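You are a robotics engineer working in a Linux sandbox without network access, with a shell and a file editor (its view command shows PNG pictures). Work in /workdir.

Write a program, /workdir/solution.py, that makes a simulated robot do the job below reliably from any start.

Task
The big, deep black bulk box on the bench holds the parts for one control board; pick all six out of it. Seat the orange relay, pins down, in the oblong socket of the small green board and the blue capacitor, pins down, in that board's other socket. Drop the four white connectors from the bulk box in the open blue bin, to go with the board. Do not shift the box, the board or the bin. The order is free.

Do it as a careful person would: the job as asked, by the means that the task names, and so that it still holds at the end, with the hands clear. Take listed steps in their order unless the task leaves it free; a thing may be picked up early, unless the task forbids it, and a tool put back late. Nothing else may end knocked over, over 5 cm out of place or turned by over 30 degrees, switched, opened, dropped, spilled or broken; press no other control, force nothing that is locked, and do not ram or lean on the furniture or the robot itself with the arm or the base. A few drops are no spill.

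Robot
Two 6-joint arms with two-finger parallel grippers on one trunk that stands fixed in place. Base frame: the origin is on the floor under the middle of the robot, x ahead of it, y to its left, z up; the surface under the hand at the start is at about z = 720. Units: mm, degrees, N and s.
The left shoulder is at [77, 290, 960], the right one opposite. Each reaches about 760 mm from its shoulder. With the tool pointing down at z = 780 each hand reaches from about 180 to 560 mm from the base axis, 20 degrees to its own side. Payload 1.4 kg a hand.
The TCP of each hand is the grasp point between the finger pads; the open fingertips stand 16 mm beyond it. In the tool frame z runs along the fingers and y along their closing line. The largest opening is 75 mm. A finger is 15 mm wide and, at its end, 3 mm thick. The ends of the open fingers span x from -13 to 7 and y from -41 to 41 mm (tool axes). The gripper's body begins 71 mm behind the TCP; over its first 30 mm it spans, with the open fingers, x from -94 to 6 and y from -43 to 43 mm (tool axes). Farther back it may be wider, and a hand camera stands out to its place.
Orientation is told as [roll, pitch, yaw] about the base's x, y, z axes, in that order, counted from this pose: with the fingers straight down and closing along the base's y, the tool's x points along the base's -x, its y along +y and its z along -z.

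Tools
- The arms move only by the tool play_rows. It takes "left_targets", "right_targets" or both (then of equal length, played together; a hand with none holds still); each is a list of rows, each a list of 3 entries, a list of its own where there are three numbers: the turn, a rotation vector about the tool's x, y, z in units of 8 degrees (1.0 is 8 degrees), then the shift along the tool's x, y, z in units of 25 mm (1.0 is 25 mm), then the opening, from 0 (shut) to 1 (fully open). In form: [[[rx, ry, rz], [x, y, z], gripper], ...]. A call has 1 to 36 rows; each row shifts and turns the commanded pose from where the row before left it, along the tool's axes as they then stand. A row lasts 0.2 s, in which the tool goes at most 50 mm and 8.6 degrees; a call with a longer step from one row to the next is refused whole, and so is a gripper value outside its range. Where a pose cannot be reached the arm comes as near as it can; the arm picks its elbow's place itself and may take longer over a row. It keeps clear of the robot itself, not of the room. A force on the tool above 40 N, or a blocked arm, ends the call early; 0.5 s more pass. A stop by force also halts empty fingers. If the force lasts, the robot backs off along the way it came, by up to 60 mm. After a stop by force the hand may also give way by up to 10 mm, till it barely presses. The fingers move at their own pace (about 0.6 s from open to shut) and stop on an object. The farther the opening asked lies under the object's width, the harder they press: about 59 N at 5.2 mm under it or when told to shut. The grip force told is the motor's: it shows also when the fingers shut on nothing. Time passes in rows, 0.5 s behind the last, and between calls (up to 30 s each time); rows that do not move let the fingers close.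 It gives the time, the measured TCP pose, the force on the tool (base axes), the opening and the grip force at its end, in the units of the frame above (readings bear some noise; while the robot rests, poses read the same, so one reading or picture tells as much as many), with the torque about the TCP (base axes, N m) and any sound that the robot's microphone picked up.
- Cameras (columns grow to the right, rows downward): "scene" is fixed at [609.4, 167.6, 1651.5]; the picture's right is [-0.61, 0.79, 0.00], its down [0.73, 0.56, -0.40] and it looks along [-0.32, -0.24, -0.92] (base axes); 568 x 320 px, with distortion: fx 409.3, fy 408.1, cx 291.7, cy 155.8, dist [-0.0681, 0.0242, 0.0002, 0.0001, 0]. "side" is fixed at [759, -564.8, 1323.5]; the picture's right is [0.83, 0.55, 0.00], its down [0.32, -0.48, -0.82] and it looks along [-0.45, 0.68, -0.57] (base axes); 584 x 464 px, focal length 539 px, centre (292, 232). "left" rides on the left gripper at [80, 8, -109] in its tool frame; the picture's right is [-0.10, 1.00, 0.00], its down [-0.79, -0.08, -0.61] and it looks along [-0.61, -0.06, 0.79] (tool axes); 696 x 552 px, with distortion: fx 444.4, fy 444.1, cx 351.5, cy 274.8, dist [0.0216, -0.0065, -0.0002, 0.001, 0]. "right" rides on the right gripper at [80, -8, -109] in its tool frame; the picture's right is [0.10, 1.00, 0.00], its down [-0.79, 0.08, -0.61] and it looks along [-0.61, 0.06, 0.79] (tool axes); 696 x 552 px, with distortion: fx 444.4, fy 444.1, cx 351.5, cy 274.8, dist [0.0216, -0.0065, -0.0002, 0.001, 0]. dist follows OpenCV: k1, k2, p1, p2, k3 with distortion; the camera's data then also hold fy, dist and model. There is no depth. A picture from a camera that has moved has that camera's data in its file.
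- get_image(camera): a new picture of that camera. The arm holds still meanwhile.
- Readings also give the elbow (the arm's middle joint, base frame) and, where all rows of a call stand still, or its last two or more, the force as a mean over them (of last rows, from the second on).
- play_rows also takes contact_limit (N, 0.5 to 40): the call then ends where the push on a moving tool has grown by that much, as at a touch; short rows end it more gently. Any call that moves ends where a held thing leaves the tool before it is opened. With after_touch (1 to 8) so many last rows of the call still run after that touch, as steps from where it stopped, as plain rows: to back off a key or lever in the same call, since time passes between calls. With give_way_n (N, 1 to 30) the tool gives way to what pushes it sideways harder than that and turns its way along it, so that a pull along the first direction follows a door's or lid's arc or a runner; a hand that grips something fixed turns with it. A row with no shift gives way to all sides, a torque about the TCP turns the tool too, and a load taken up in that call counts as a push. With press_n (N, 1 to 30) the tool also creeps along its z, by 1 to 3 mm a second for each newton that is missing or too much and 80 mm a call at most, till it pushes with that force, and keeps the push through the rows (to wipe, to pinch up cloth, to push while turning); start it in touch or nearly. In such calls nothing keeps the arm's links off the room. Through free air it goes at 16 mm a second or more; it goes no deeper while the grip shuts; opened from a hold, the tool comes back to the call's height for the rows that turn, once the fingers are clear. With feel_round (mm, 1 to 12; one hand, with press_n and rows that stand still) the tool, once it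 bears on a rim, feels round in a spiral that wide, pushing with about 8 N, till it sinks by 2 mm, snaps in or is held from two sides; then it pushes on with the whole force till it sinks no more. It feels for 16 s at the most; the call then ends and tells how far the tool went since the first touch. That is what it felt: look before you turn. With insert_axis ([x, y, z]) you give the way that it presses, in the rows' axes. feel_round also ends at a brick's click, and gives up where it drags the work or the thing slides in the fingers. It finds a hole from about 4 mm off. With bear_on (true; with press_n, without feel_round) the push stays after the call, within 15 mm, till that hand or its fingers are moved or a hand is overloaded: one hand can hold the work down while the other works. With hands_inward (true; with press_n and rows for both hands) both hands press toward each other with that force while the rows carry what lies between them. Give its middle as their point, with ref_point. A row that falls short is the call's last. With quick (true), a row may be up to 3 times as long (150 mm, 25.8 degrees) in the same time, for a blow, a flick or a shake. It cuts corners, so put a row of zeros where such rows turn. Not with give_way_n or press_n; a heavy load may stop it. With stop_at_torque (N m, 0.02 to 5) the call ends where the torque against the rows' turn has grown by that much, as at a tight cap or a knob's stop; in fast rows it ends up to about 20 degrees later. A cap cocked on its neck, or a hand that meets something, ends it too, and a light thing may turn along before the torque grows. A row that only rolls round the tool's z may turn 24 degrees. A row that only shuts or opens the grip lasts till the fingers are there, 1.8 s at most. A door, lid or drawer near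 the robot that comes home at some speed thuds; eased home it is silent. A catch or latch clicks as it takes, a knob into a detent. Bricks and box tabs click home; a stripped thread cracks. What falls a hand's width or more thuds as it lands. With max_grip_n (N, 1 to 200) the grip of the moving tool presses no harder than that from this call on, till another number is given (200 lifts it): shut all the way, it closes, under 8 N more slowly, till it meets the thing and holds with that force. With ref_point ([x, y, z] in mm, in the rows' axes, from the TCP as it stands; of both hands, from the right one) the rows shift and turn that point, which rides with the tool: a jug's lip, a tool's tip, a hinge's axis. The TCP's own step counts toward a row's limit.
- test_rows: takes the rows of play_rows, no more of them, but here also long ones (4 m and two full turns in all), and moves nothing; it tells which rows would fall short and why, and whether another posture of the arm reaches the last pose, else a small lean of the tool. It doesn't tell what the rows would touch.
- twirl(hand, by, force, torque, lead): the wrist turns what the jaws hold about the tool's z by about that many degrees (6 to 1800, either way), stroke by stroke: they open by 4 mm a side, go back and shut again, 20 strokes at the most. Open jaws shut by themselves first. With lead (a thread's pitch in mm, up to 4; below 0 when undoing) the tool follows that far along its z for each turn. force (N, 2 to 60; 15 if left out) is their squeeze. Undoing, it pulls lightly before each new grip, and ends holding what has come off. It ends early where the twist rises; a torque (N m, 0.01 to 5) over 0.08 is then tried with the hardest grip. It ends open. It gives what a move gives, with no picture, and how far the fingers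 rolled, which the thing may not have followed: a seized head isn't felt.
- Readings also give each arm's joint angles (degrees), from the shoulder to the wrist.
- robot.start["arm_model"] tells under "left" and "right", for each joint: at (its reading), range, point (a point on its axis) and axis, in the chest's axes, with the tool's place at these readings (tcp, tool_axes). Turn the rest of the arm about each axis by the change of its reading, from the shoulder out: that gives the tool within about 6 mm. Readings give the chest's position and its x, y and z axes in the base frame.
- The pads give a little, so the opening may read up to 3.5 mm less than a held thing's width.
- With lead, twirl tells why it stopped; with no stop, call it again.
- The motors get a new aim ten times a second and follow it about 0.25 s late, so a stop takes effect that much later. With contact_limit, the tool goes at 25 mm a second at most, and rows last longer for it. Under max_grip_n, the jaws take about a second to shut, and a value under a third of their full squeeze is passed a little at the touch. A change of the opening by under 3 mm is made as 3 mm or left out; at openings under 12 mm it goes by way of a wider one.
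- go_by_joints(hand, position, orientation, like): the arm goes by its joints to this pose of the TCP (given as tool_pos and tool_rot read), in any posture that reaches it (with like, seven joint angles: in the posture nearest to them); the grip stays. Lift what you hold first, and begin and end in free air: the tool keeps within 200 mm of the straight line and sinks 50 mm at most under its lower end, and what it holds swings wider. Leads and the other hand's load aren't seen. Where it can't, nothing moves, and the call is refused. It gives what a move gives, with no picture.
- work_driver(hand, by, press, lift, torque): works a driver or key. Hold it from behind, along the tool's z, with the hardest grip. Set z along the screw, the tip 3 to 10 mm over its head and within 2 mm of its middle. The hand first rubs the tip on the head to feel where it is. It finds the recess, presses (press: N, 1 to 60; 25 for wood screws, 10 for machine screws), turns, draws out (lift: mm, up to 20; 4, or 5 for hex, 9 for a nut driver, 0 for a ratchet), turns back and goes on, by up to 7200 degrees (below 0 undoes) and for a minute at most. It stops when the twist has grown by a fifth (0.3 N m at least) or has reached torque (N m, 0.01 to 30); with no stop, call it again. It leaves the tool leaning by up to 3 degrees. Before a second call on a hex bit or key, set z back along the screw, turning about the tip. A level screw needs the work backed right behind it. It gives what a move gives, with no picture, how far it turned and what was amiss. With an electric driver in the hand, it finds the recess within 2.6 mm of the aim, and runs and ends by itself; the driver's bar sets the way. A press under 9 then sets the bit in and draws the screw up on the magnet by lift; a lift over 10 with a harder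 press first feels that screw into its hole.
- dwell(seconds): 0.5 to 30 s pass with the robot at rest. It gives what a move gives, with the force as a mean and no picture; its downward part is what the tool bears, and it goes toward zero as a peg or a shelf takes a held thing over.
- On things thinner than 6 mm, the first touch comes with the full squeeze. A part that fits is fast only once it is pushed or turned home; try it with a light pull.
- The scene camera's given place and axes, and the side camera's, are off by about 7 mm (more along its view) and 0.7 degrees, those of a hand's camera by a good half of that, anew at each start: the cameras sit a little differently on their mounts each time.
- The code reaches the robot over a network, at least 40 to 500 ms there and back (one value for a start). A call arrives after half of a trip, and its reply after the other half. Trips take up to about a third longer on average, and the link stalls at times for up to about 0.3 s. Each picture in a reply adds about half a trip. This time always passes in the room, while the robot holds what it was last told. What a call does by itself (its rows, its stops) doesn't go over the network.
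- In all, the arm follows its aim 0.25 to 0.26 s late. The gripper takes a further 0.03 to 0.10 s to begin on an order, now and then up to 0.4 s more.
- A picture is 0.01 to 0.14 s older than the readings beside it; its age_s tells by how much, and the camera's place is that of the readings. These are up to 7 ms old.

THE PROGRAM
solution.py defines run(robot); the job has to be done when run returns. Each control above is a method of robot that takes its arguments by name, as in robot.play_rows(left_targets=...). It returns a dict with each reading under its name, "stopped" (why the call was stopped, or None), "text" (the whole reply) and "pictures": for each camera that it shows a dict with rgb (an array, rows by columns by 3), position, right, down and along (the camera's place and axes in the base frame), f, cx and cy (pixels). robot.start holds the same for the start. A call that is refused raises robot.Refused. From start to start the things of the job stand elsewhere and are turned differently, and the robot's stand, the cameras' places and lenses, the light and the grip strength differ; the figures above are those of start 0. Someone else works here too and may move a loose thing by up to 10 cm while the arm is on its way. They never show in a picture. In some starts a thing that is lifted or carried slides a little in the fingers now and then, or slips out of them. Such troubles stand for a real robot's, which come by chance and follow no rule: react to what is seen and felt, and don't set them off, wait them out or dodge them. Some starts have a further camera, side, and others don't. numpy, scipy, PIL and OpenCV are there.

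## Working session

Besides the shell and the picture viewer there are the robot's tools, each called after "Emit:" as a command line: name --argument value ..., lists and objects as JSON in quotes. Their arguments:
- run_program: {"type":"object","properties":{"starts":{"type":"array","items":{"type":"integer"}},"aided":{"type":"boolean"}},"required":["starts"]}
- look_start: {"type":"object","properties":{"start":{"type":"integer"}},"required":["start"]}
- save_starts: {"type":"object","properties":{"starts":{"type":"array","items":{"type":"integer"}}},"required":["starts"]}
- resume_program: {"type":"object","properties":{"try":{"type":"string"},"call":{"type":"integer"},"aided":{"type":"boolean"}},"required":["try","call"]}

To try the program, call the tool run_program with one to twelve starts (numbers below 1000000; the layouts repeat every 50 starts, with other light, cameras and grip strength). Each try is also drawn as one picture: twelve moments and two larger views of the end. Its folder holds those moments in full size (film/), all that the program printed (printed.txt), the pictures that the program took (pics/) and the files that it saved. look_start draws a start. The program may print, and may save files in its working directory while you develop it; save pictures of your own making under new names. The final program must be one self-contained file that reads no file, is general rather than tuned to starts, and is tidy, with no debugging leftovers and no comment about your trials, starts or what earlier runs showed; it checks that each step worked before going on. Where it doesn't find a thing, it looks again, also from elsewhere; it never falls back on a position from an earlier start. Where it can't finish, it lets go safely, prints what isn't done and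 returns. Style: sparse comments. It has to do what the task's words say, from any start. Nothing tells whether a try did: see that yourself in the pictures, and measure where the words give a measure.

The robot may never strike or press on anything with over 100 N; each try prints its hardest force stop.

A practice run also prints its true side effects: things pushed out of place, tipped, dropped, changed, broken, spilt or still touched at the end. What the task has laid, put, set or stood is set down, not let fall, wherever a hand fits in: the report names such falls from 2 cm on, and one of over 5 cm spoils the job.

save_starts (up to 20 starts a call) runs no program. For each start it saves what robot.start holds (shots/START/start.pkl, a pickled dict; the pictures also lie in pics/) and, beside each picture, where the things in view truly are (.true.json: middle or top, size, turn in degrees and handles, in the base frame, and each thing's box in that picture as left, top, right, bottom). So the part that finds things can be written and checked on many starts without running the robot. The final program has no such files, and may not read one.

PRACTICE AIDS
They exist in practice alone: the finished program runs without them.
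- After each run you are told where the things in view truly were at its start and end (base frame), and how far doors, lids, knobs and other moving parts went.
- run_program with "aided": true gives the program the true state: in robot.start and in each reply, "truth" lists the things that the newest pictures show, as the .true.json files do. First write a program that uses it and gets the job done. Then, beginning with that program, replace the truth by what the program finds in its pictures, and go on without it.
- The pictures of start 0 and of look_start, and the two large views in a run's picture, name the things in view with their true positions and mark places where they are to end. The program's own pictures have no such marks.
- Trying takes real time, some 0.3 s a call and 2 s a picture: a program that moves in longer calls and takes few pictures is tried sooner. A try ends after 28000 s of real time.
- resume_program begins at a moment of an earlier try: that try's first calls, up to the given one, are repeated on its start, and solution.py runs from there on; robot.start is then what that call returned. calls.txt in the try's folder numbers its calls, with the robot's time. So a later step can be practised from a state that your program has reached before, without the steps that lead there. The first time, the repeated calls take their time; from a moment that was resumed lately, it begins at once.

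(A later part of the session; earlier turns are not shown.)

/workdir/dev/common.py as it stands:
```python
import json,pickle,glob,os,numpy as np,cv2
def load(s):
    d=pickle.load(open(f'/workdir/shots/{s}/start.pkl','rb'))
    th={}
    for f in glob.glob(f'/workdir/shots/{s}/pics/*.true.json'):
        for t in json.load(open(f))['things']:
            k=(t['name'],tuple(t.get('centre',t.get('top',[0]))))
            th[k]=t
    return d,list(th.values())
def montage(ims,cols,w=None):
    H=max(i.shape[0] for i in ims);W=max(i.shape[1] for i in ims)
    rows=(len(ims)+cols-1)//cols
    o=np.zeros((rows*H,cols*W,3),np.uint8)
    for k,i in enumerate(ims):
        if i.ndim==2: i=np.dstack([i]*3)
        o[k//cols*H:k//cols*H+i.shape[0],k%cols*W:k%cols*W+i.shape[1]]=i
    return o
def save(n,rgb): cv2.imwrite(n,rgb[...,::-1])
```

```bash
cd /workdir/dev; python3 -c "
from common import *
for s in range(40):
    d,th=load(s)
    g=lambda n:[t for t in th if t['name']==n]
    b=g('black bulk box')[0]; c=np.array(b['centre'])
    bd=g('green control board')[0]
    print(s,b['centre'],b['yaw'],'board',bd['centre'],bd['yaw'],'bin',g('blue parts bin')[0]['centre']-c,g('blue parts bin')[0]['yaw'],'rel',g('orange relay')[0]['centre']-c,g('orange relay')[0]['yaw'],'cap',g('blue capacitor')[0]['centre']-c,[t['yaw'] for t in g('white connector')])
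names=set()
for s in range(40):
    d,th=load(s); names|={t['name'] for t in th}
print(names)
for c in ['scene','side','left','right']:
    ims=[load(s)[0]['pictures'][c]['rgb'] for s in range(1,13)]
    m=montage(ims,3 if c in('scene',) else 4)
    if m.shape[1]>2000: m=cv2.resize(m,None,fx=2000/m.shape[1],fy=2000/m.shape[1],interpolation=cv2.INTER_AREA)
    save(f'/tmp/m_{c}.png',m)
"
```

```text
0 [380.0, 110.0, 762.0] 0.0 board [302.0, -123.0, 727.0] -129.0 bin [ 215. -150.  -17.] -90.0 rel [-20. -55. -26.] -90.0 cap [ 40. -55. -24.] [-70.0, -20.0, -90.0, -45.0]
1 [380.0, 110.0, 762.0] 0.0 board [406.0, -146.0, 727.0] -15.0 bin [ 215. -150.  -17.] -90.0 rel [-20. -55. -26.] -90.0 cap [ 40. -55. -24.] [-70.0, -20.0, -90.0, -45.0]
2 [380.0, 110.0, 762.0] 0.0 board [418.0, -122.0, 727.0] 144.0 bin [ 215. -150.  -17.] -90.0 rel [-20. -55. -26.] -90.0 cap [ 40. -55. -24.] [-70.0, -20.0, -90.0, -45.0]
3 [430.0, 110.0, 762.0] 0.0 board [382.0, -221.0, 727.0] -114.0 bin [ 215. -150.  -17.] -90.0 rel [-20. -55. -26.] -90.0 cap [ 40. -55. -24.] [-70.0, -20.0, -90.0, -45.0]
4 [330.0, 60.0, 762.0] 0.0 board [332.0, -261.0, 727.0] -127.0 bin [ 215. -150.  -17.] -90.0 rel [-20. -55. -26.] -90.0 cap [ 40. -55. -24.] [-70.0, -20.0, -90.0, -45.0]
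5 [330.0, 160.0, 762.0] 0.0 board [388.0, -165.0, 727.0] -3.0 bin [ 215. -150.  -17.] -90.0 rel [-20. -55. -26.] -90.0 cap [ 40. -55. -24.] [-70.0, -20.0, -90.0, -45.0]
6 [430.0, 110.0, 762.0] 0.0 board [441.0, -122.0, 727.0] 177.0 bin [ 215. -150.  -17.] -90.0 rel [-20. -55. -26.] -90.0 cap [ 40. -55. -24.] [-70.0, -20.0, -90.0, -45.0]
7 [330.0, 110.0, 762.0] 0.0 board [293.0, -121.0, 727.0] 151.0 bin [ 215. -150.  -17.] -90.0 rel [-20. -55. -26.] -90.0 cap [ 40. -55. -24.] [-70.0, -20.0, -90.0, -45.0]
8 [380.0, 160.0, 762.0] 0.0 board [401.0, -173.0, 727.0] 96.0 bin [ 215. -150.  -17.] -90.0 rel [-20. -55. -26.] -90.0 cap [ 40. -55. -24.] [-70.0, -20.0, -90.0, -45.0]
9 [380.0, 110.0, 762.0] 0.0 board [407.0, -226.0, 727.0] 139.0 bin [ 215. -150.  -17.] -90.0 rel [-20. -55. -26.] -90.0 cap [ 40. -55. -24.] [-70.0, -20.0, -90.0, -45.0]
10 [380.0, 110.0, 762.0] 0.0 board [378.0, -117.0, 727.0] -168.0 bin [ 215. -150.  -17.] -90.0 rel [-20. -55. -26.] -90.0 cap [ 40. -55. -24.] [-70.0, -20.0, -90.0, -45.0]
11 [330.0, 160.0, 762.0] 0.0 board [302.0, -128.0, 727.0] 85.0 bin [ 215. -150.  -17.] -90.0 rel [-20. -55. -26.] -90.0 cap [ 40. -55. -24.] [-70.0, -20.0, -90.0, -45.0]
12 [380.0, 110.0, 762.0] 0.0 board [357.0, -157.0, 727.0] 39.0 bin [ 215. -150.  -17.] -90.0 rel [-20. -55. -26.] -90.0 cap [ 40. -55. -24.] [-70.0, -20.0, -90.0, -45.0]
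13 [380.0, 60.0, 762.0] 0.0 board [369.0, -163.0, 727.0] 2.0 bin [ 215. -150.  -17.] -90.0 rel [-20. -55. -26.] -90.0 cap [ 40. -55. -24.] [-70.0, -20.0, -90.0, -45.0]
14 [430.0, 110.0, 762.0] 0.0 board [414.0, -226.0, 727.0] 105.0 bin [ 215. -150.  -17.] -90.0 rel [-20. -55. -26.] -90.0 cap [ 40. -55. -24.] [-70.0, -20.0, -90.0, -45.0]
15 [380.0, 110.0, 762.0] 0.0 board [452.0, -200.0, 727.0] -97.0 bin [ 215. -150.  -17.] -90.0 rel [-20. -55. -26.] -90.0 cap [ 40. -55. -24.] [-70.0, -20.0, -90.0, -45.0]
16 [430.0, 110.0, 762.0] 0.0 board [469.0, -148.0, 727.0] -108.0 bin [ 215. -150.  -17.] -90.0 rel [-20. -55. -26.] -90.0 cap [ 40. -55. -24.] [-70.0, -20.0, -90.0, -45.0]
17 [430.0, 60.0, 762.0] 0.0 board [450.0, -265.0, 727.0] -13.0 bin [ 215. -150.  -17.] -90.0 rel [-20. -55. -26.] -90.0 cap [ 40. -55. -24.] [-70.0, -20.0, -90.0, -45.0]
18 [430.0, 160.0, 762.0] 0.0 board [382.0, -176.0, 727.0] -155.0 bin [ 215. -150.  -17.] -90.0 rel [-20. -55. -26.] -90.0 cap [ 40. -55. -24.] [-70.0, -20.0, -90.0, -45.0]
19 [380.0, 60.0, 762.0] 0.0 board [325.0, -199.0, 727.0] -70.0 bin [ 215. -150.  -17.] -90.0 rel [-20. -55. -26.] -90.0 cap [ 40. -55. -24.] [-70.0, -20.0, -90.0, -45.0]
20 [330.0, 160.0, 762.0] 0.0 board [272.0, -165.0, 727.0] -128.0 bin [ 215. -150.  -17.] -90.0 rel [-20. -55. -26.] -90.0 cap [ 40. -55. -24.] [-70.0, -20.0, -90.0, -45.0]
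21 [430.0, 110.0, 762.0] 0.0 board [459.0, -227.0, 727.0] -155.0 bin [ 215. -150.  -17.] -90.0 rel [-20. -55. -26.] -90.0 cap [ 40. -55. -24.] [-70.0, -20.0, -90.0, -45.0]
22 [380.0, 110.0, 762.0] 0.0 board [419.0, -128.0, 727.0] -77.0 bin [ 215. -150.  -17.] -90.0 rel [-20. -55. -26.] -90.0 cap [ 40. -55. -24.] [-70.0, -20.0, -90.0, -45.0]
23 [380.0, 110.0, 762.0] 0.0 board [333.0, -186.0, 727.0] 45.0 bin [ 215. -150.  -17.] -90.0 rel [-20. -55. -26.] -90.0 cap [ 40. -55. -24.] [-70.0, -20.0, -90.0, -45.0]
24 [380.0, 110.0, 762.0] 0.0 board [312.0, -195.0, 727.0] 159.0 bin [ 215. -150.  -17.] -90.0 rel [-20. -55. -26.] -90.0 cap [ 40. -55. -24.] [-70.0, -20.0, -90.0, -45.0]
25 [330.0, 160.0, 762.0] 0.0 board [316.0, -89.0, 727.0] 99.0 bin [ 215. -150.  -17.] -90.0 rel [-20. -55. -26.] -90.0 cap [ 40. -55. -24.] [-70.0, -20.0, -90.0, -45.0]
26 [430.0, 160.0, 762.0] 0.0 board [417.0, -142.0, 727.0] -51.0 bin [ 215. -150.  -17.] -90.0 rel [-20. -55. -26.] -90.0 cap [ 40. -55. -24.] [-70.0, -20.0, -90.0, -45.0]
27 [380.0, 110.0, 762.0] 0.0 board [326.0, -213.0, 727.0] 112.0 bin [ 215. -150.  -17.] -90.0 rel [-20. -55. -26.] -90.0 cap [ 40. -55. -24.] [-70.0, -20.0, -90.0, -45.0]
28 [330.0, 60.0, 762.0] 0.0 board [370.0, -162.0, 727.0] -165.0 bin [ 215. -150.  -17.] -90.0 rel [-20. -55. -26.] -90.0 cap [ 40. -55. -24.] [-70.0, -20.0, -90.0, -45.0]
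29 [380.0, 60.0, 762.0] 0.0 board [397.0, -174.0, 727.0] 162.0 bin [ 215. -150.  -17.] -90.0 rel [-20. -55. -26.] -90.0 cap [ 40. -55. -24.] [-70.0, -20.0, -90.0, -45.0]
30 [330.0, 110.0, 762.0] 0.0 board [377.0, -168.0, 727.0] 30.0 bin [ 215. -150.  -17.] -90.0 rel [-20. -55. -26.] -90.0 cap [ 40. -55. -24.] [-70.0, -20.0, -90.0, -45.0]
31 [330.0, 160.0, 762.0] 0.0 board [330.0, -153.0, 727.0] -13.0 bin [ 215. -150.  -17.] -90.0 rel [-20. -55. -26.] -90.0 cap [ 40. -55. -24.] [-70.0, -20.0, -90.0, -45.0]
32 [380.0, 160.0, 762.0] 0.0 board [320.0, -97.0, 727.0] 86.0 bin [ 215. -150.  -17.] -90.0 rel [-20. -55. -26.] -90.0 cap [ 40. -55. -24.] [-70.0, -20.0, -90.0, -45.0]
33 [330.0, 110.0, 762.0] 0.0 board [315.0, -196.0, 727.0] 76.0 bin [ 215. -150.  -17.] -90.0 rel [-20. -55. -26.] -90.0 cap [ 40. -55. -24.] [-70.0, -20.0, -90.0, -45.0]
34 [380.0, 110.0, 762.0] 0.0 board [359.0, -187.0, 727.0] 10.0 bin [ 215. -150.  -17.] -90.0 rel [-20. -55. -26.] -90.0 cap [ 40. -55. -24.] [-70.0, -20.0, -90.0, -45.0]
35 [380.0, 110.0, 762.0] 0.0 board [345.0, -156.0, 727.0] -134.0 bin [ 215. -150.  -17.] -90.0 rel [-20. -55. -26.] -90.0 cap [ 40. -55. -24.] [-70.0, -20.0, -90.0, -45.0]
36 [380.0, 60.0, 762.0] 0.0 board [299.0, -173.0, 727.0] 58.0 bin [ 215. -150.  -17.] -90.0 rel [-20. -55. -26.] -90.0 cap [ 40. -55. -24.] [-70.0, -20.0, -90.0, -45.0]
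37 [380.0, 60.0, 762.0] 0.0 board [338.0, -252.0, 727.0] 78.0 bin [ 215. -150.  -17.] -90.0 rel [-20. -55. -26.] -90.0 cap [ 40. -55. -24.] [-70.0, -20.0, -90.0, -45.0]
38 [430.0, 110.0, 762.0] 0.0 board [440.0, -219.0, 727.0] -96.0 bin [ 215. -150.  -17.] -90.0 rel [-20. -55. -26.] -90.0 cap [ 40. -55. -24.] [-70.0, -20.0, -90.0, -45.0]
39 [380.0, 160.0, 762.0] 0.0 board [311.0, -81.0, 727.0] -140.0 bin [ 215. -150.  -17.] -90.0 rel [-20. -55. -26.] -90.0 cap [ 40. -55. -24.] [-70.0, -20.0, -90.0, -45.0]
{'white connector', 'sponge', 'parts scale', 'flux remover can', 'flux remover spray button', 'parts scale tare button', 'green control board', 'green board capacitor socket', 'orange relay', 'board brush', 'job card', 'green board relay socket', 'blue parts bin', 'blue capacitor', 'black bulk box'}
```

View /tmp/m_scene.png

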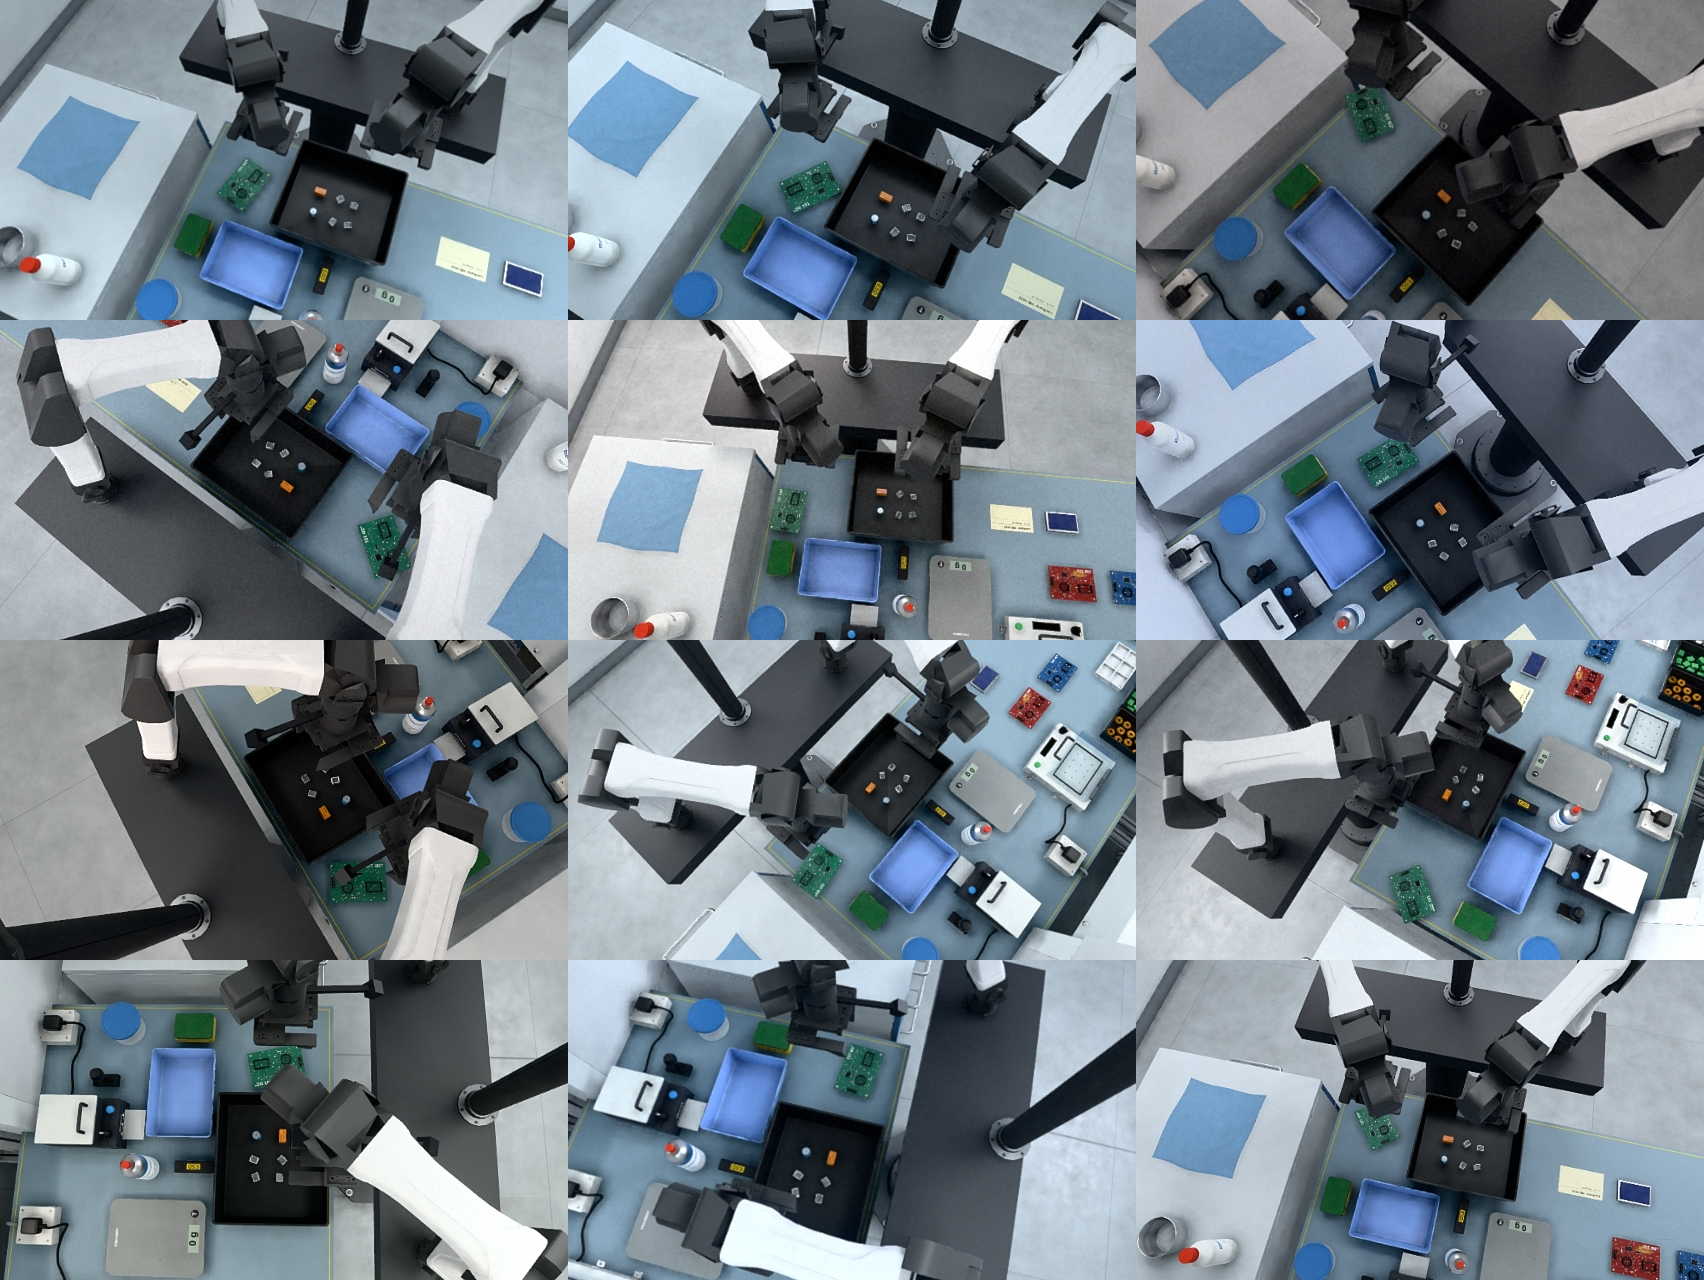

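View /tmp/m_side.png

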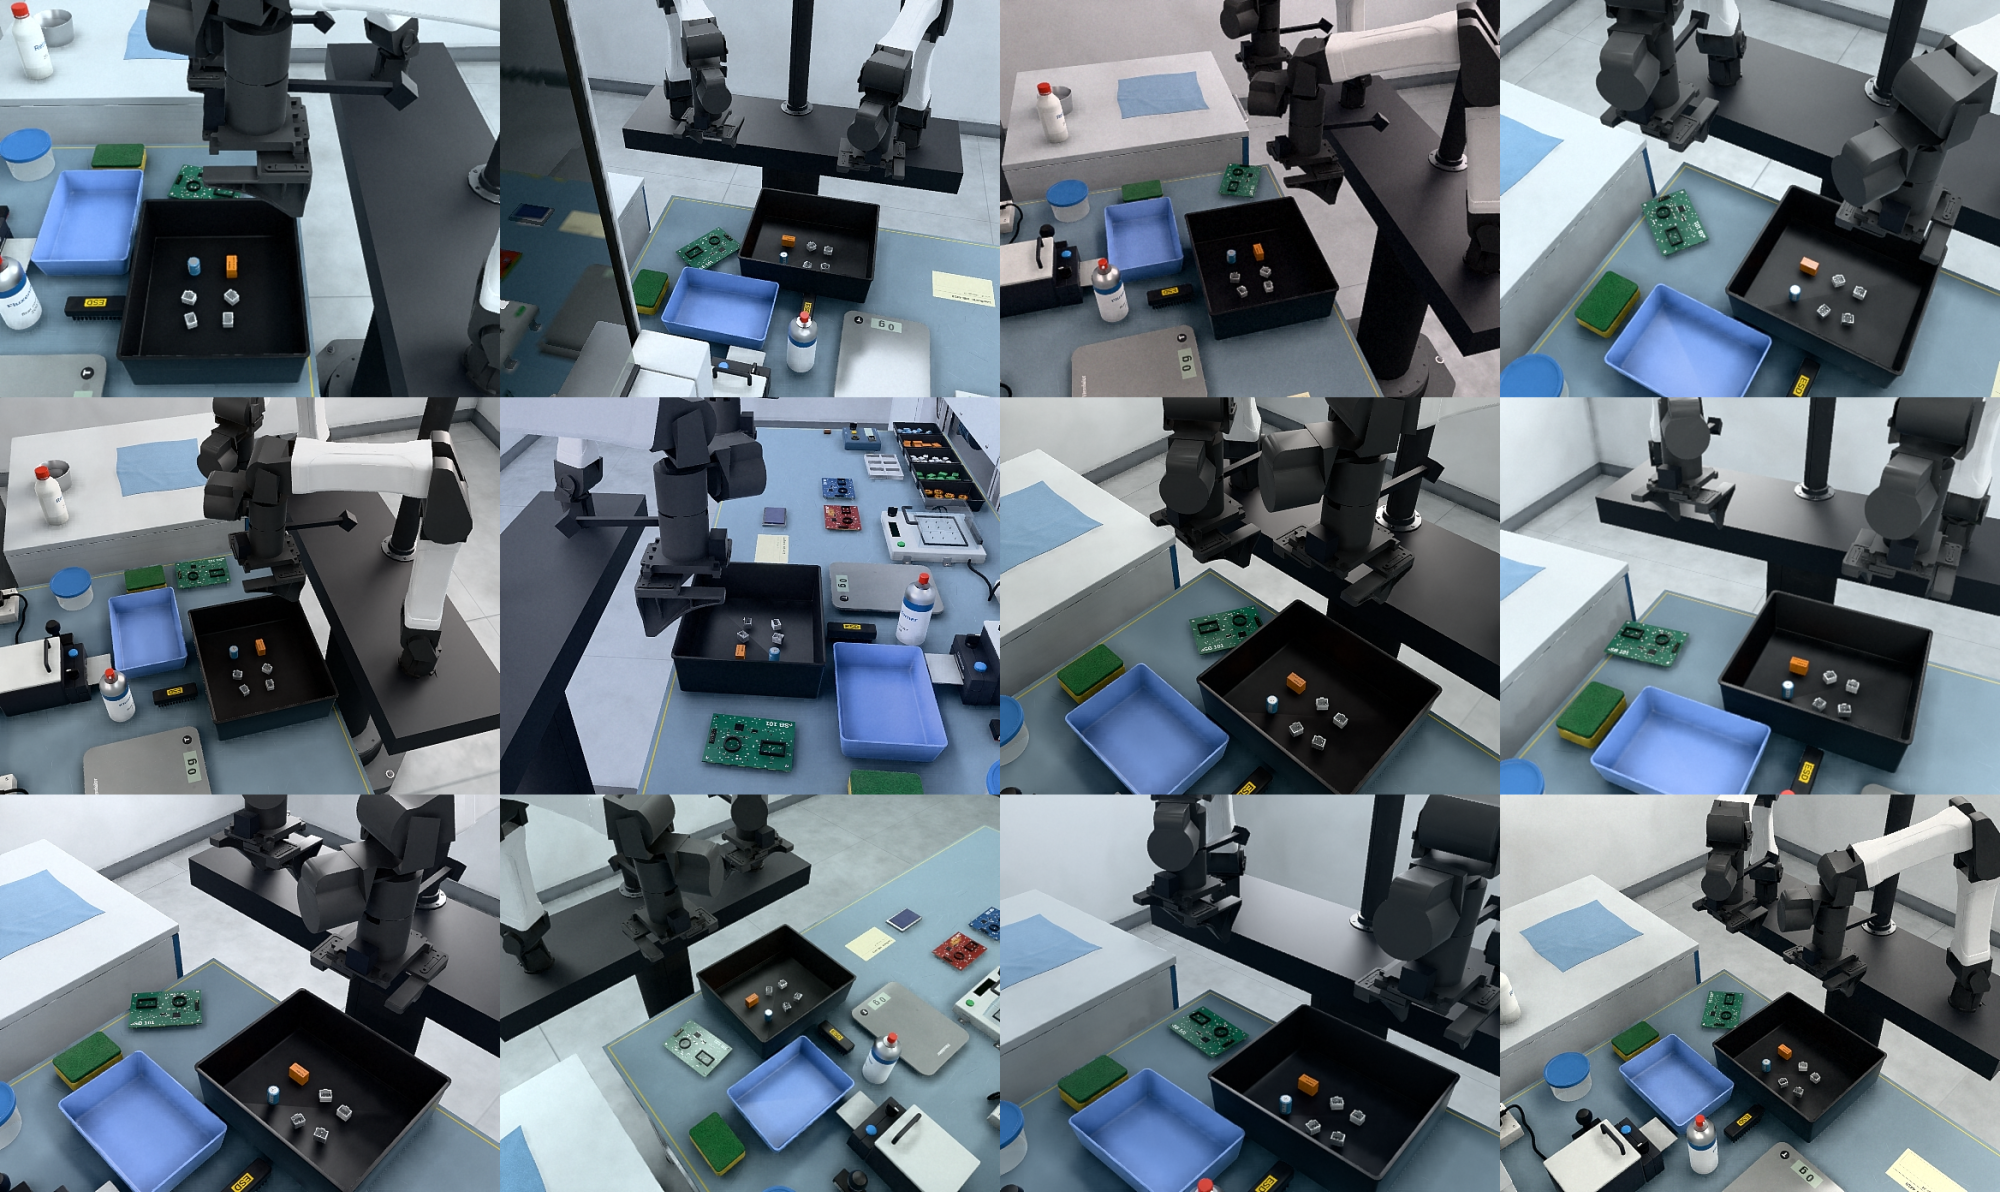

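View /tmp/m_right.png

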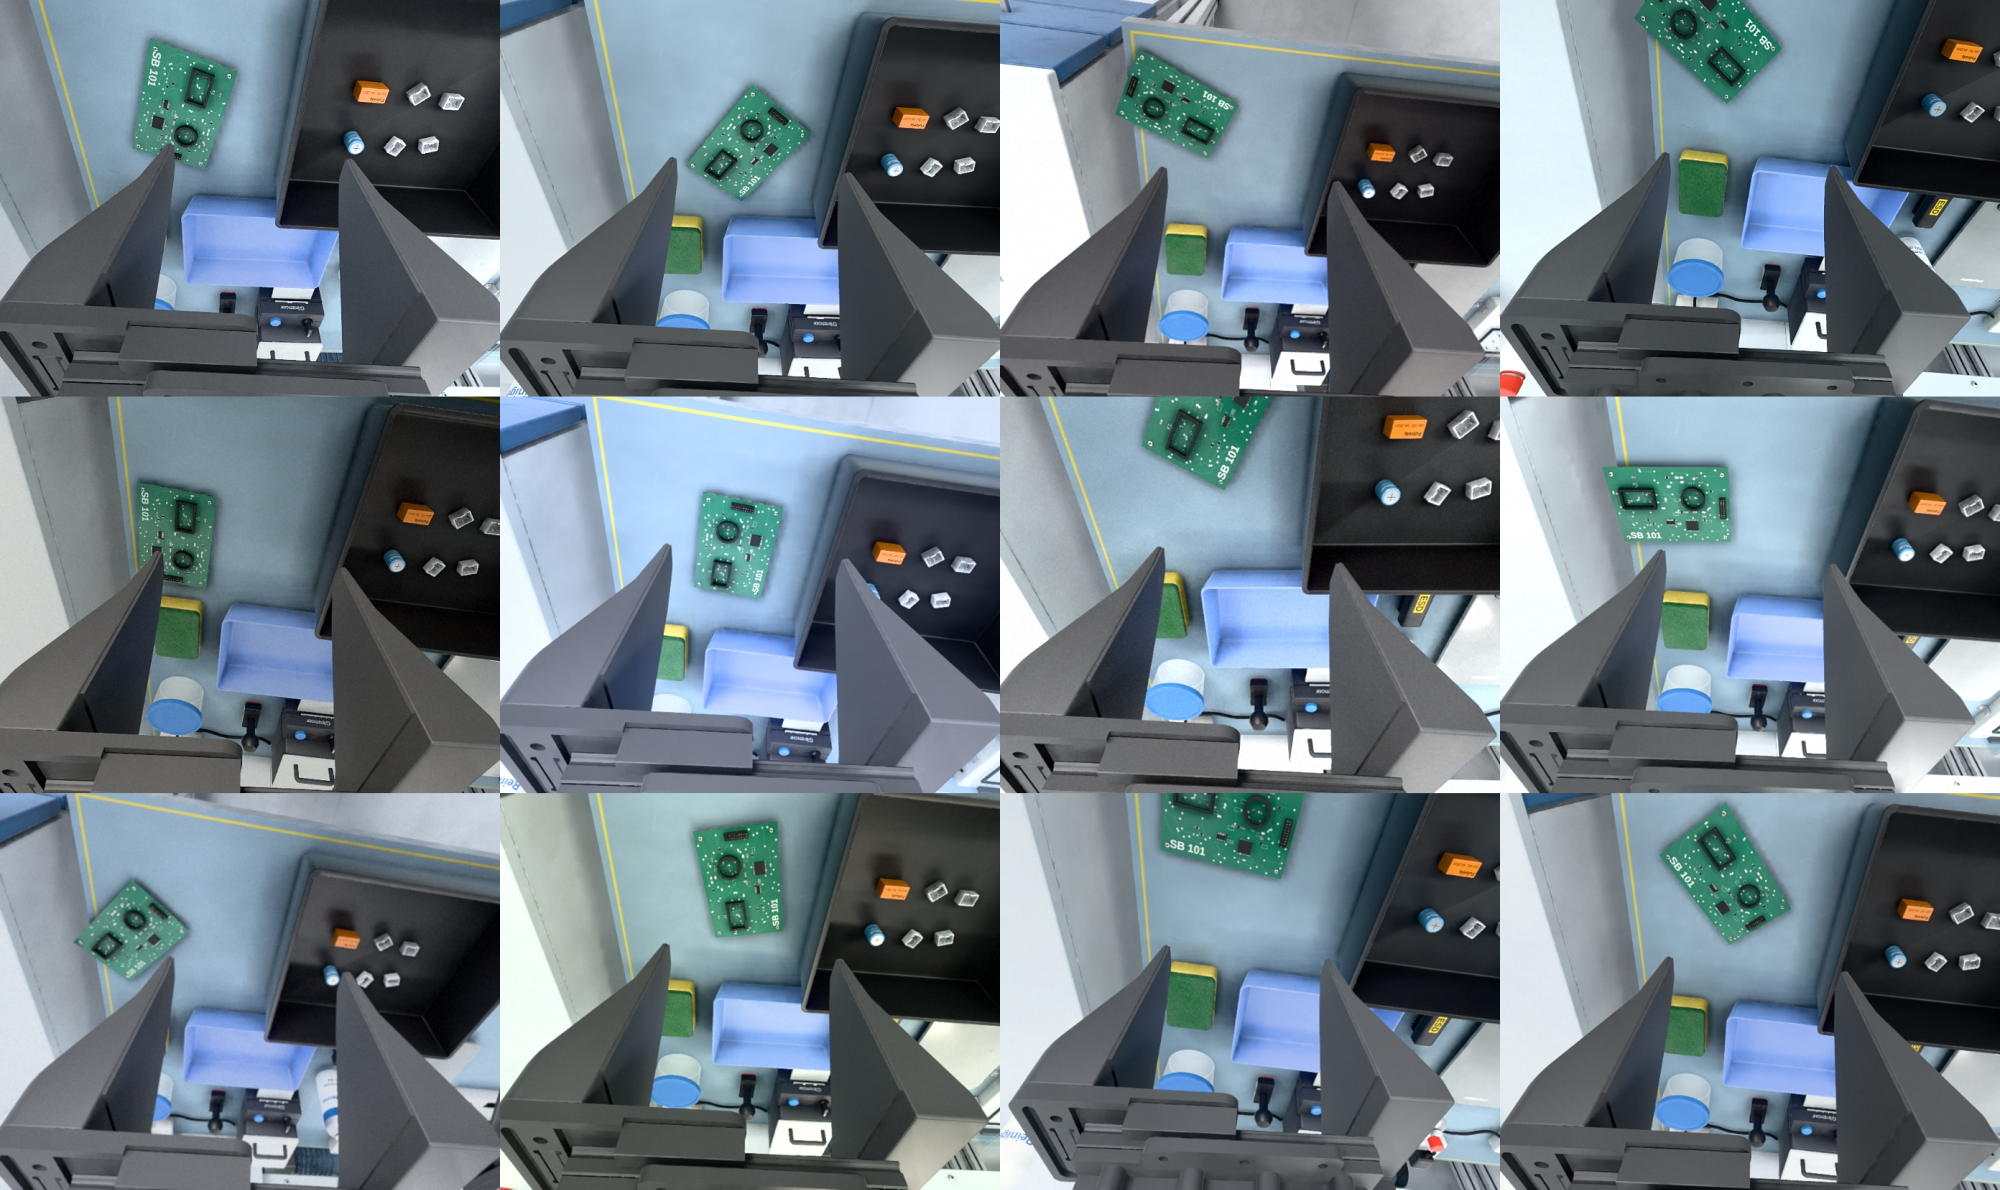

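```bash
cd /workdir/dev; python3 -c "
from common import *
d,th=load(1)
im=d['pictures']['right']['rgb']
a=cv2.resize(im[40:250,170:350],None,fx=4,fy=4,interpolation=cv2.INTER_CUBIC)
b=cv2.resize(im[60:270,460:670],None,fx=4,fy=4,interpolation=cv2.INTER_CUBIC)
save('/tmp/a.png',np.hstack([a,b]))
ims=[cv2.resize(load(s)[0]['pictures']['side']['rgb'][y:y+300,x:x+300],None,fx=2.5,fy=2.5,interpolation=cv2.INTER_CUBIC) for s,x,y in[(1,200,0),(6,50,20)]]
save('/tmp/b.png',(255*(np.hstack(ims)/255.)**0.55).astype(np.uint8))
"
```

```text
(no output)
```

View /tmp/a.png

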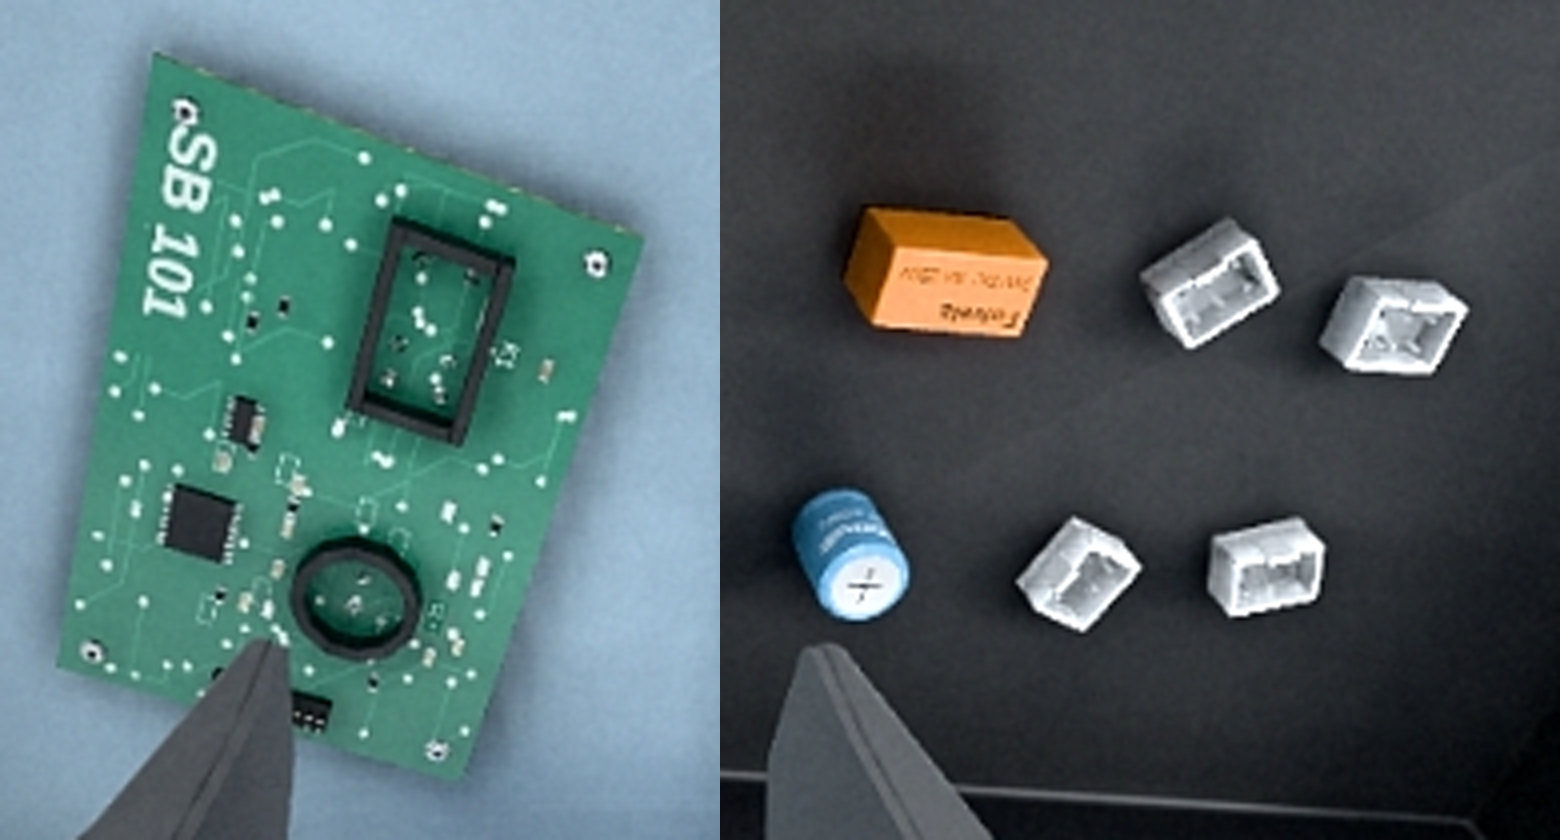

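View /tmp/b.png

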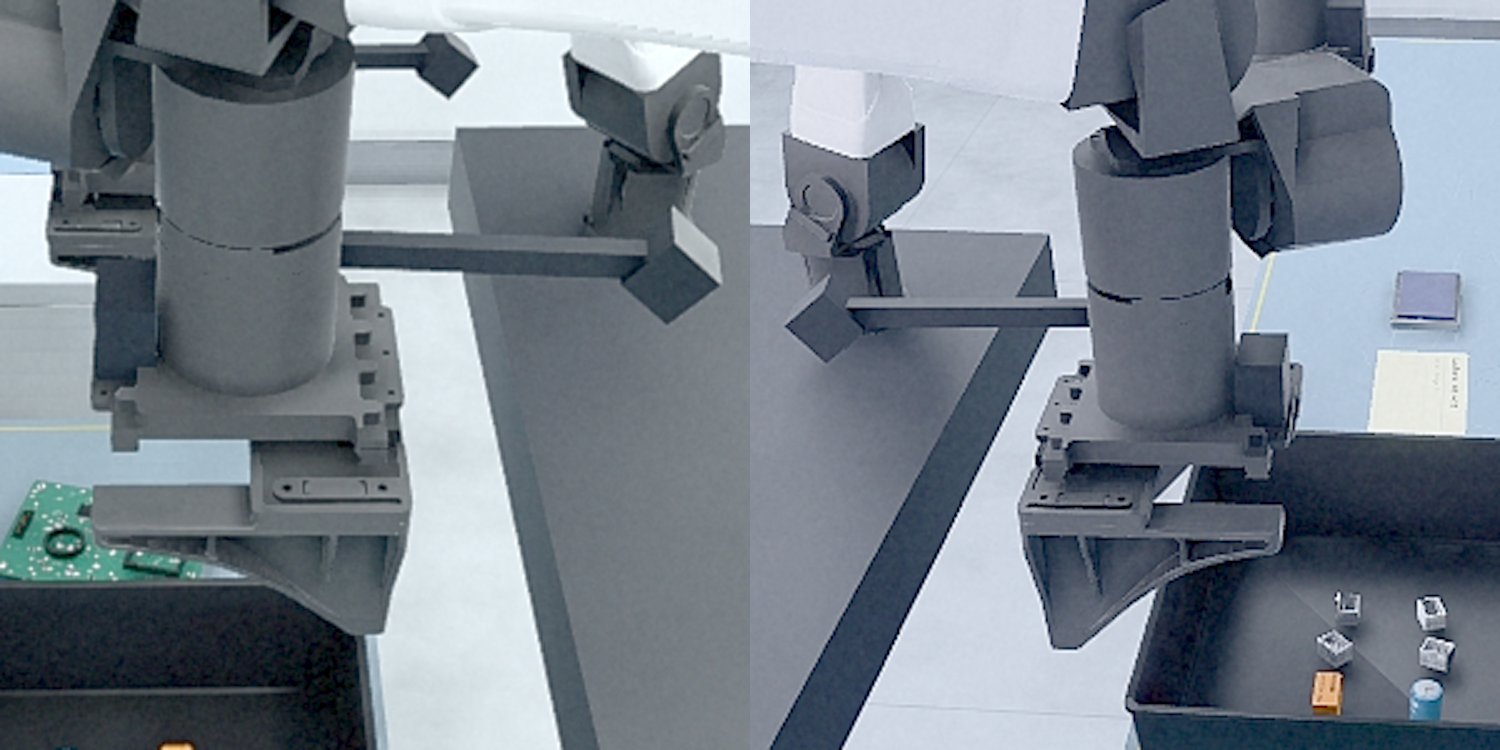

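```bash
cd /workdir; cat > solution.py <<'E'
import numpy as np, pickle, time
from scipy.spatial.transform import Rotation as Rot
R0=np.diag([-1.,1,-1])
def rot(rpy): return Rot.from_euler('xyz',rpy,degrees=True).as_matrix()@R0
def run(robot):
    log=[]
    h='right'
    st=robot.start
    cmd=[np.array(st[h+'_tool_pos']),rot(st[h+'_tool_rot'])]
    def go(p,rpy,g=1.0,hold=0,**kw):
        p=np.array(p,float);R=rot(rpy)
        rv=Rot.from_matrix(cmd[1].T@R).as_rotvec()
        n=int(max(1,np.ceil(np.linalg.norm(p-cmd[0])/30),np.ceil(np.degrees(np.linalg.norm(rv))/7)))
        rows=[];Rc=cmd[1]
        for i in range(n):
            rows.append([list(np.degrees(rv)/n/8),list(Rc.T@(p-cmd[0])/n/25),g])
            Rc=Rc@Rot.from_rotvec(rv/n).as_matrix()
        rows+=[[[0,0,0],[0,0,0],g]]*hold
        t=time.time()
        r=robot.play_rows(**{h+'_targets':rows},**kw)
        cmd[0],cmd[1]=p,R
        print('cmd',p,rpy,'err',np.round(r[h+'_tool_pos']-p,1),r[h+'_tool_rot'],r[h+'_ft_force'],r['stopped'],r['time'],list(r['pictures']),round(time.time()-t,2))
        log.append(('move',p,rpy,{k:v for k,v in r.items() if k!='pictures'}))
        return r
    def pic(c=h):
        r=robot.get_image(camera=c); log.append(('pic',c,None,r)); return r
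    r=go([400,-140,900],[0,0,0]); print(r['text']); print(r.keys())
    r=pic(); print(r['text'],r.keys())
    go([400,-140,900],[0,0,0]);go([400,-140,900],[0,0,0],hold=3)
    for d in [1,2,3,4,5,6,5,4,3,2,1,0]: go([400+d,-140,900],[0,0,0])
    for d in [1,2,3,4,5,6,5,4,3,2,1,0]: go([400,-140+d,900],[0,0,0])
    for d in [1,2,3,4,5,6,5,4,3,2,1,0]: go([400,-140,900-d],[0,0,0])
    c=np.array([406,-146,728.])
    rng=np.random.default_rng(0)
    for yaw in [0,-40,-75,-30,20,60,100,130,70,30]:
        for k in range(3):
            rpy=[rng.uniform(-12,12),rng.uniform(-25,8),yaw+rng.uniform(-5,5)]
            R=rot(rpy)
            d=rng.uniform(110,170)
            p=c-R@np.array([-0.2*d+rng.uniform(-15,15),rng.uniform(-25,25),d])
            p[2]=max(p[2],845)
            go(np.round(p,1),np.round(rpy,1).tolist())
            pic()
    for g in [0.8,0.6,0.4,0.25,0.0]:
        go(cmd[0],np.round(rpy,1).tolist(),g=g);pic()
    pickle.dump(log,open('log.pkl','wb'))
E
```

```text
(no output)
```

Emit:
run_program --starts '[1]' --aided true

```text
start 1: the program ran to its end; ended at 88 s after 110 calls; force stops 0; side effects: none; picture: runs/003_start1/film.png
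truly, at the start (base frame, mm): orange relay middle [360.0, 55.0, 736.0], turned -90.0 degrees; green board relay socket top [375.0, -125.0, 728.0], turned -15.0 degrees; blue capacitor middle [420.0, 55.0, 738.0], turned -90.0 degrees; green board capacitor socket top [433.0, -141.0, 728.0], turned -15.0 degrees; white connector middle [420.0, 150.0, 732.0], turned -70.0 degrees; blue parts bin middle [595.0, -40.0, 745.0], turned -90.0 degrees; white connector middle [425.0, 110.0, 732.0], turned -20.0 degrees; white connector middle [365.0, 150.0, 732.0], turned -90.0 degrees; white connector middle [360.0, 110.0, 732.0], turned -45.0 degrees; green control board middle [406.0, -146.0, 727.0], turned -15.0 degrees; black bulk box middle [380.0, 110.0, 762.0], turned 0.0 degrees; sponge middle [580.0, -210.0, 736.0]; board brush middle [560.0, 130.0, 736.0], turned 0.0 degrees; parts scale tare button middle [554.0, 235.0, 739.0], slid to -0.0 (shut 0.0, open 2.0); flux remover spray button middle [670.0, 135.0, 862.0], slid to -0.0 (shut 0.0, open 3.0); job card middle [400.0, 450.0, 720.0], turned -90.0 degrees
truly, at the end (base frame, mm): orange relay middle [360.0, 55.0, 736.0], turned -90.0 degrees; green board relay socket top [375.0, -125.0, 728.0], turned -15.0 degrees; blue capacitor middle [420.0, 55.0, 738.0], turned -90.0 degrees; green board capacitor socket top [433.0, -141.0, 728.0], turned -15.0 degrees; white connector middle [420.0, 150.0, 732.0], turned -70.0 degrees; blue parts bin middle [595.0, -40.0, 745.0], turned -90.0 degrees; white connector middle [425.0, 110.0, 732.0], turned -20.0 degrees; white connector middle [365.0, 150.0, 732.0], turned -90.0 degrees; white connector middle [360.0, 110.0, 732.0], turned -45.0 degrees; green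 control board middle [406.0, -146.0, 727.0], turned -15.0 degrees; sponge middle [580.0, -210.0, 736.0]; black bulk box middle [380.0, 110.0, 762.0], turned 0.0 degrees; tub lid middle [750.0, -210.0, 776.0], turned -90.0 degrees; parts tub middle [750.0, -210.0, 749.0], turned -90.0 degrees; board brush middle [560.0, 130.0, 736.0], turned 0.0 degrees; parts scale tare button middle [554.0, 235.0, 739.0], slid to -0.0 (shut 0.0, open 2.0)
truly, parts that move: parts scale tare button slides from 0 (shut) to 2 (open) mm: -0 at the start, -0 to -0 on the way, -0 at the end; flux remover spray button slides from 0 (shut) to 3 (open) mm: -0 at the start, -0 to -0 on the way, -0 at the end; print button slides from 0 (shut) to 3 (open) mm: -0 at the start, -0 to -0 on the way, -0 at the end
[-2.0, -0.8, 22.1] err [-0.1  0.1  1.2] [-1.9, -1.0, 22.5] [-2.9, -2.2, -1.1] None 57.0 [] 1.37
cmd [ 448.7 -174.5  884.2] [10.3, 6.9, 55.1] err [-3.4 -0.3  3.2] [9.5, 6.7, 55.0] [-0.8, 1.8, -0.2] None 58.9 [] 2.1
cmd [ 367.4 -141.6  886.5] [-8.4, 7.1, 63.9] err [ 0.   0.7 -3.4] [-7.7, 7.3, 64.4] [5.7, 4.2, -0.3] None 60.5 [] 1.51
cmd [ 430.2 -181.3  868.7] [7.2, 5.5, 57.7] err [-1.5  0.3  2.6] [6.6, 5.6, 57.7] [-8.1, -3.1, -1.8] None 61.8 [] 1.42
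cmd [ 365.1 -171.7  845. ] [-11.0, -0.8, 101.1] err [-0.2  0.3 -2.4] [-10.4, -0.9, 100.4] [4.2, 2.0, -0.1] None 64.0 [] 2.22
cmd [ 404.1 -176.1  845. ] [6.2, -8.1, 104.3] err [-0.9  1.   2.9] [5.8, -7.8, 104.2] [1.4, 1.4, 0.2] None 65.5 [] 1.48
cmd [ 400.2 -211.7  861.3] [-3.7, -10.8, 104.7] err [ 1.   1.3 -0.9] [-3.5, -10.4, 104.7] [4.8, 0.0, -0.7] None 66.8 [] 1.17
cmd [ 460.  -180.3  845. ] [9.3, -17.5, 126.2] err [ 0.2 -0.4  3.6] [9.2, -17.0, 125.7] [-10.7, -2.8, -0.3] None 68.5 [] 1.9
cmd [ 444.6 -157.   858. ] [7.4, -6.5, 127.9] err [ 0.3  0.4 -3.4] [7.6, -6.9, 127.9] [8.7, 3.1, -0.3] None 69.7 [] 0.94
cmd [ 446.8 -177.7  866.6] [11.0, -12.8, 130.5] err [-0.4  0.3  3.6] [10.8, -12.3, 130.7] [-6.2, -1.9, -0.6] None 70.9 [] 1.22
cmd [ 406.9 -168.7  890.3] [-2.2, 5.0, 65.4] err [-0.9  0.5 -4.1] [-1.5, 5.5, 65.8] [0.1, -1.1, 0.1] None 73.6 [] 2.88
cmd [ 359.1 -200.4  864.1] [-11.8, -13.0, 65.8] err [ 1.3  3.1 -0.3] [-11.8, -12.6, 65.6] [5.4, 1.8, 0.4] None 75.0 [] 1.3
cmd [ 404.7 -212.8  845. ] [10.7, -20.8, 73.6] err [-1.7  0.5  1.7] [10.3, -20.5, 73.5] [-9.0, 0.1, -0.4] None 76.6 [] 1.59
cmd [ 401.9 -169.5  859.7] [-0.3, 7.2, 32.8] err [-0.2 -0.1  2.6] [0.1, 6.6, 33.1] [-4.9, -3.2, -0.2] None 79.0 [] 1.74
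cmd [ 355.9 -186.   890.8] [9.2, -8.1, 28.4] err [ 0.   2.4 -1. ] [8.8, -7.7, 28.5] [6.3, 1.9, 0.4] None 80.3 [] 1.16
cmd [ 413.1 -187.2  892. ] [9.1, 1.8, 31.7] err [-2.2  3.   4.8] [9.3, 1.6, 31.4] [-8.0, -1.6, -1.4] None 81.5 [] 0.87
cmd [ 413.1 -187.2  892. ] [9.1, 1.8, 31.7] err [-0.1  2.5  3.8] [9.1, 1.5, 31.8] [0.8, 1.0, 0.1] None 82.7 [] 0.74
cmd [ 413.1 -187.2  892. ] [9.1, 1.8, 31.7] err [-0.3  2.   3.9] [9.2, 1.6, 31.7] [-1.3, 0.8, 0.3] None 83.9 [] 0.98
cmd [ 413.1 -187.2  892. ] [9.1, 1.8, 31.7] err [0.2 2.  3.4] [9.1, 1.4, 31.7] [2.2, 0.9, 1.0] None 85.0 [] 1.36
cmd [ 413.1 -187.2  892. ] [9.1, 1.8, 31.7] err [-0.7  1.9  3.8] [9.2, 1.7, 31.7] [-2.6, -0.5, -0.8] None 86.2 [] 1.05
cmd [ 413.1 -187.2  892. ] [9.1, 1.8, 31.7] err [-0.6  2.   3.8] [9.2, 1.7, 31.7] [0.4, 0.3, -0.2] None 87.4 [] 0.95
```

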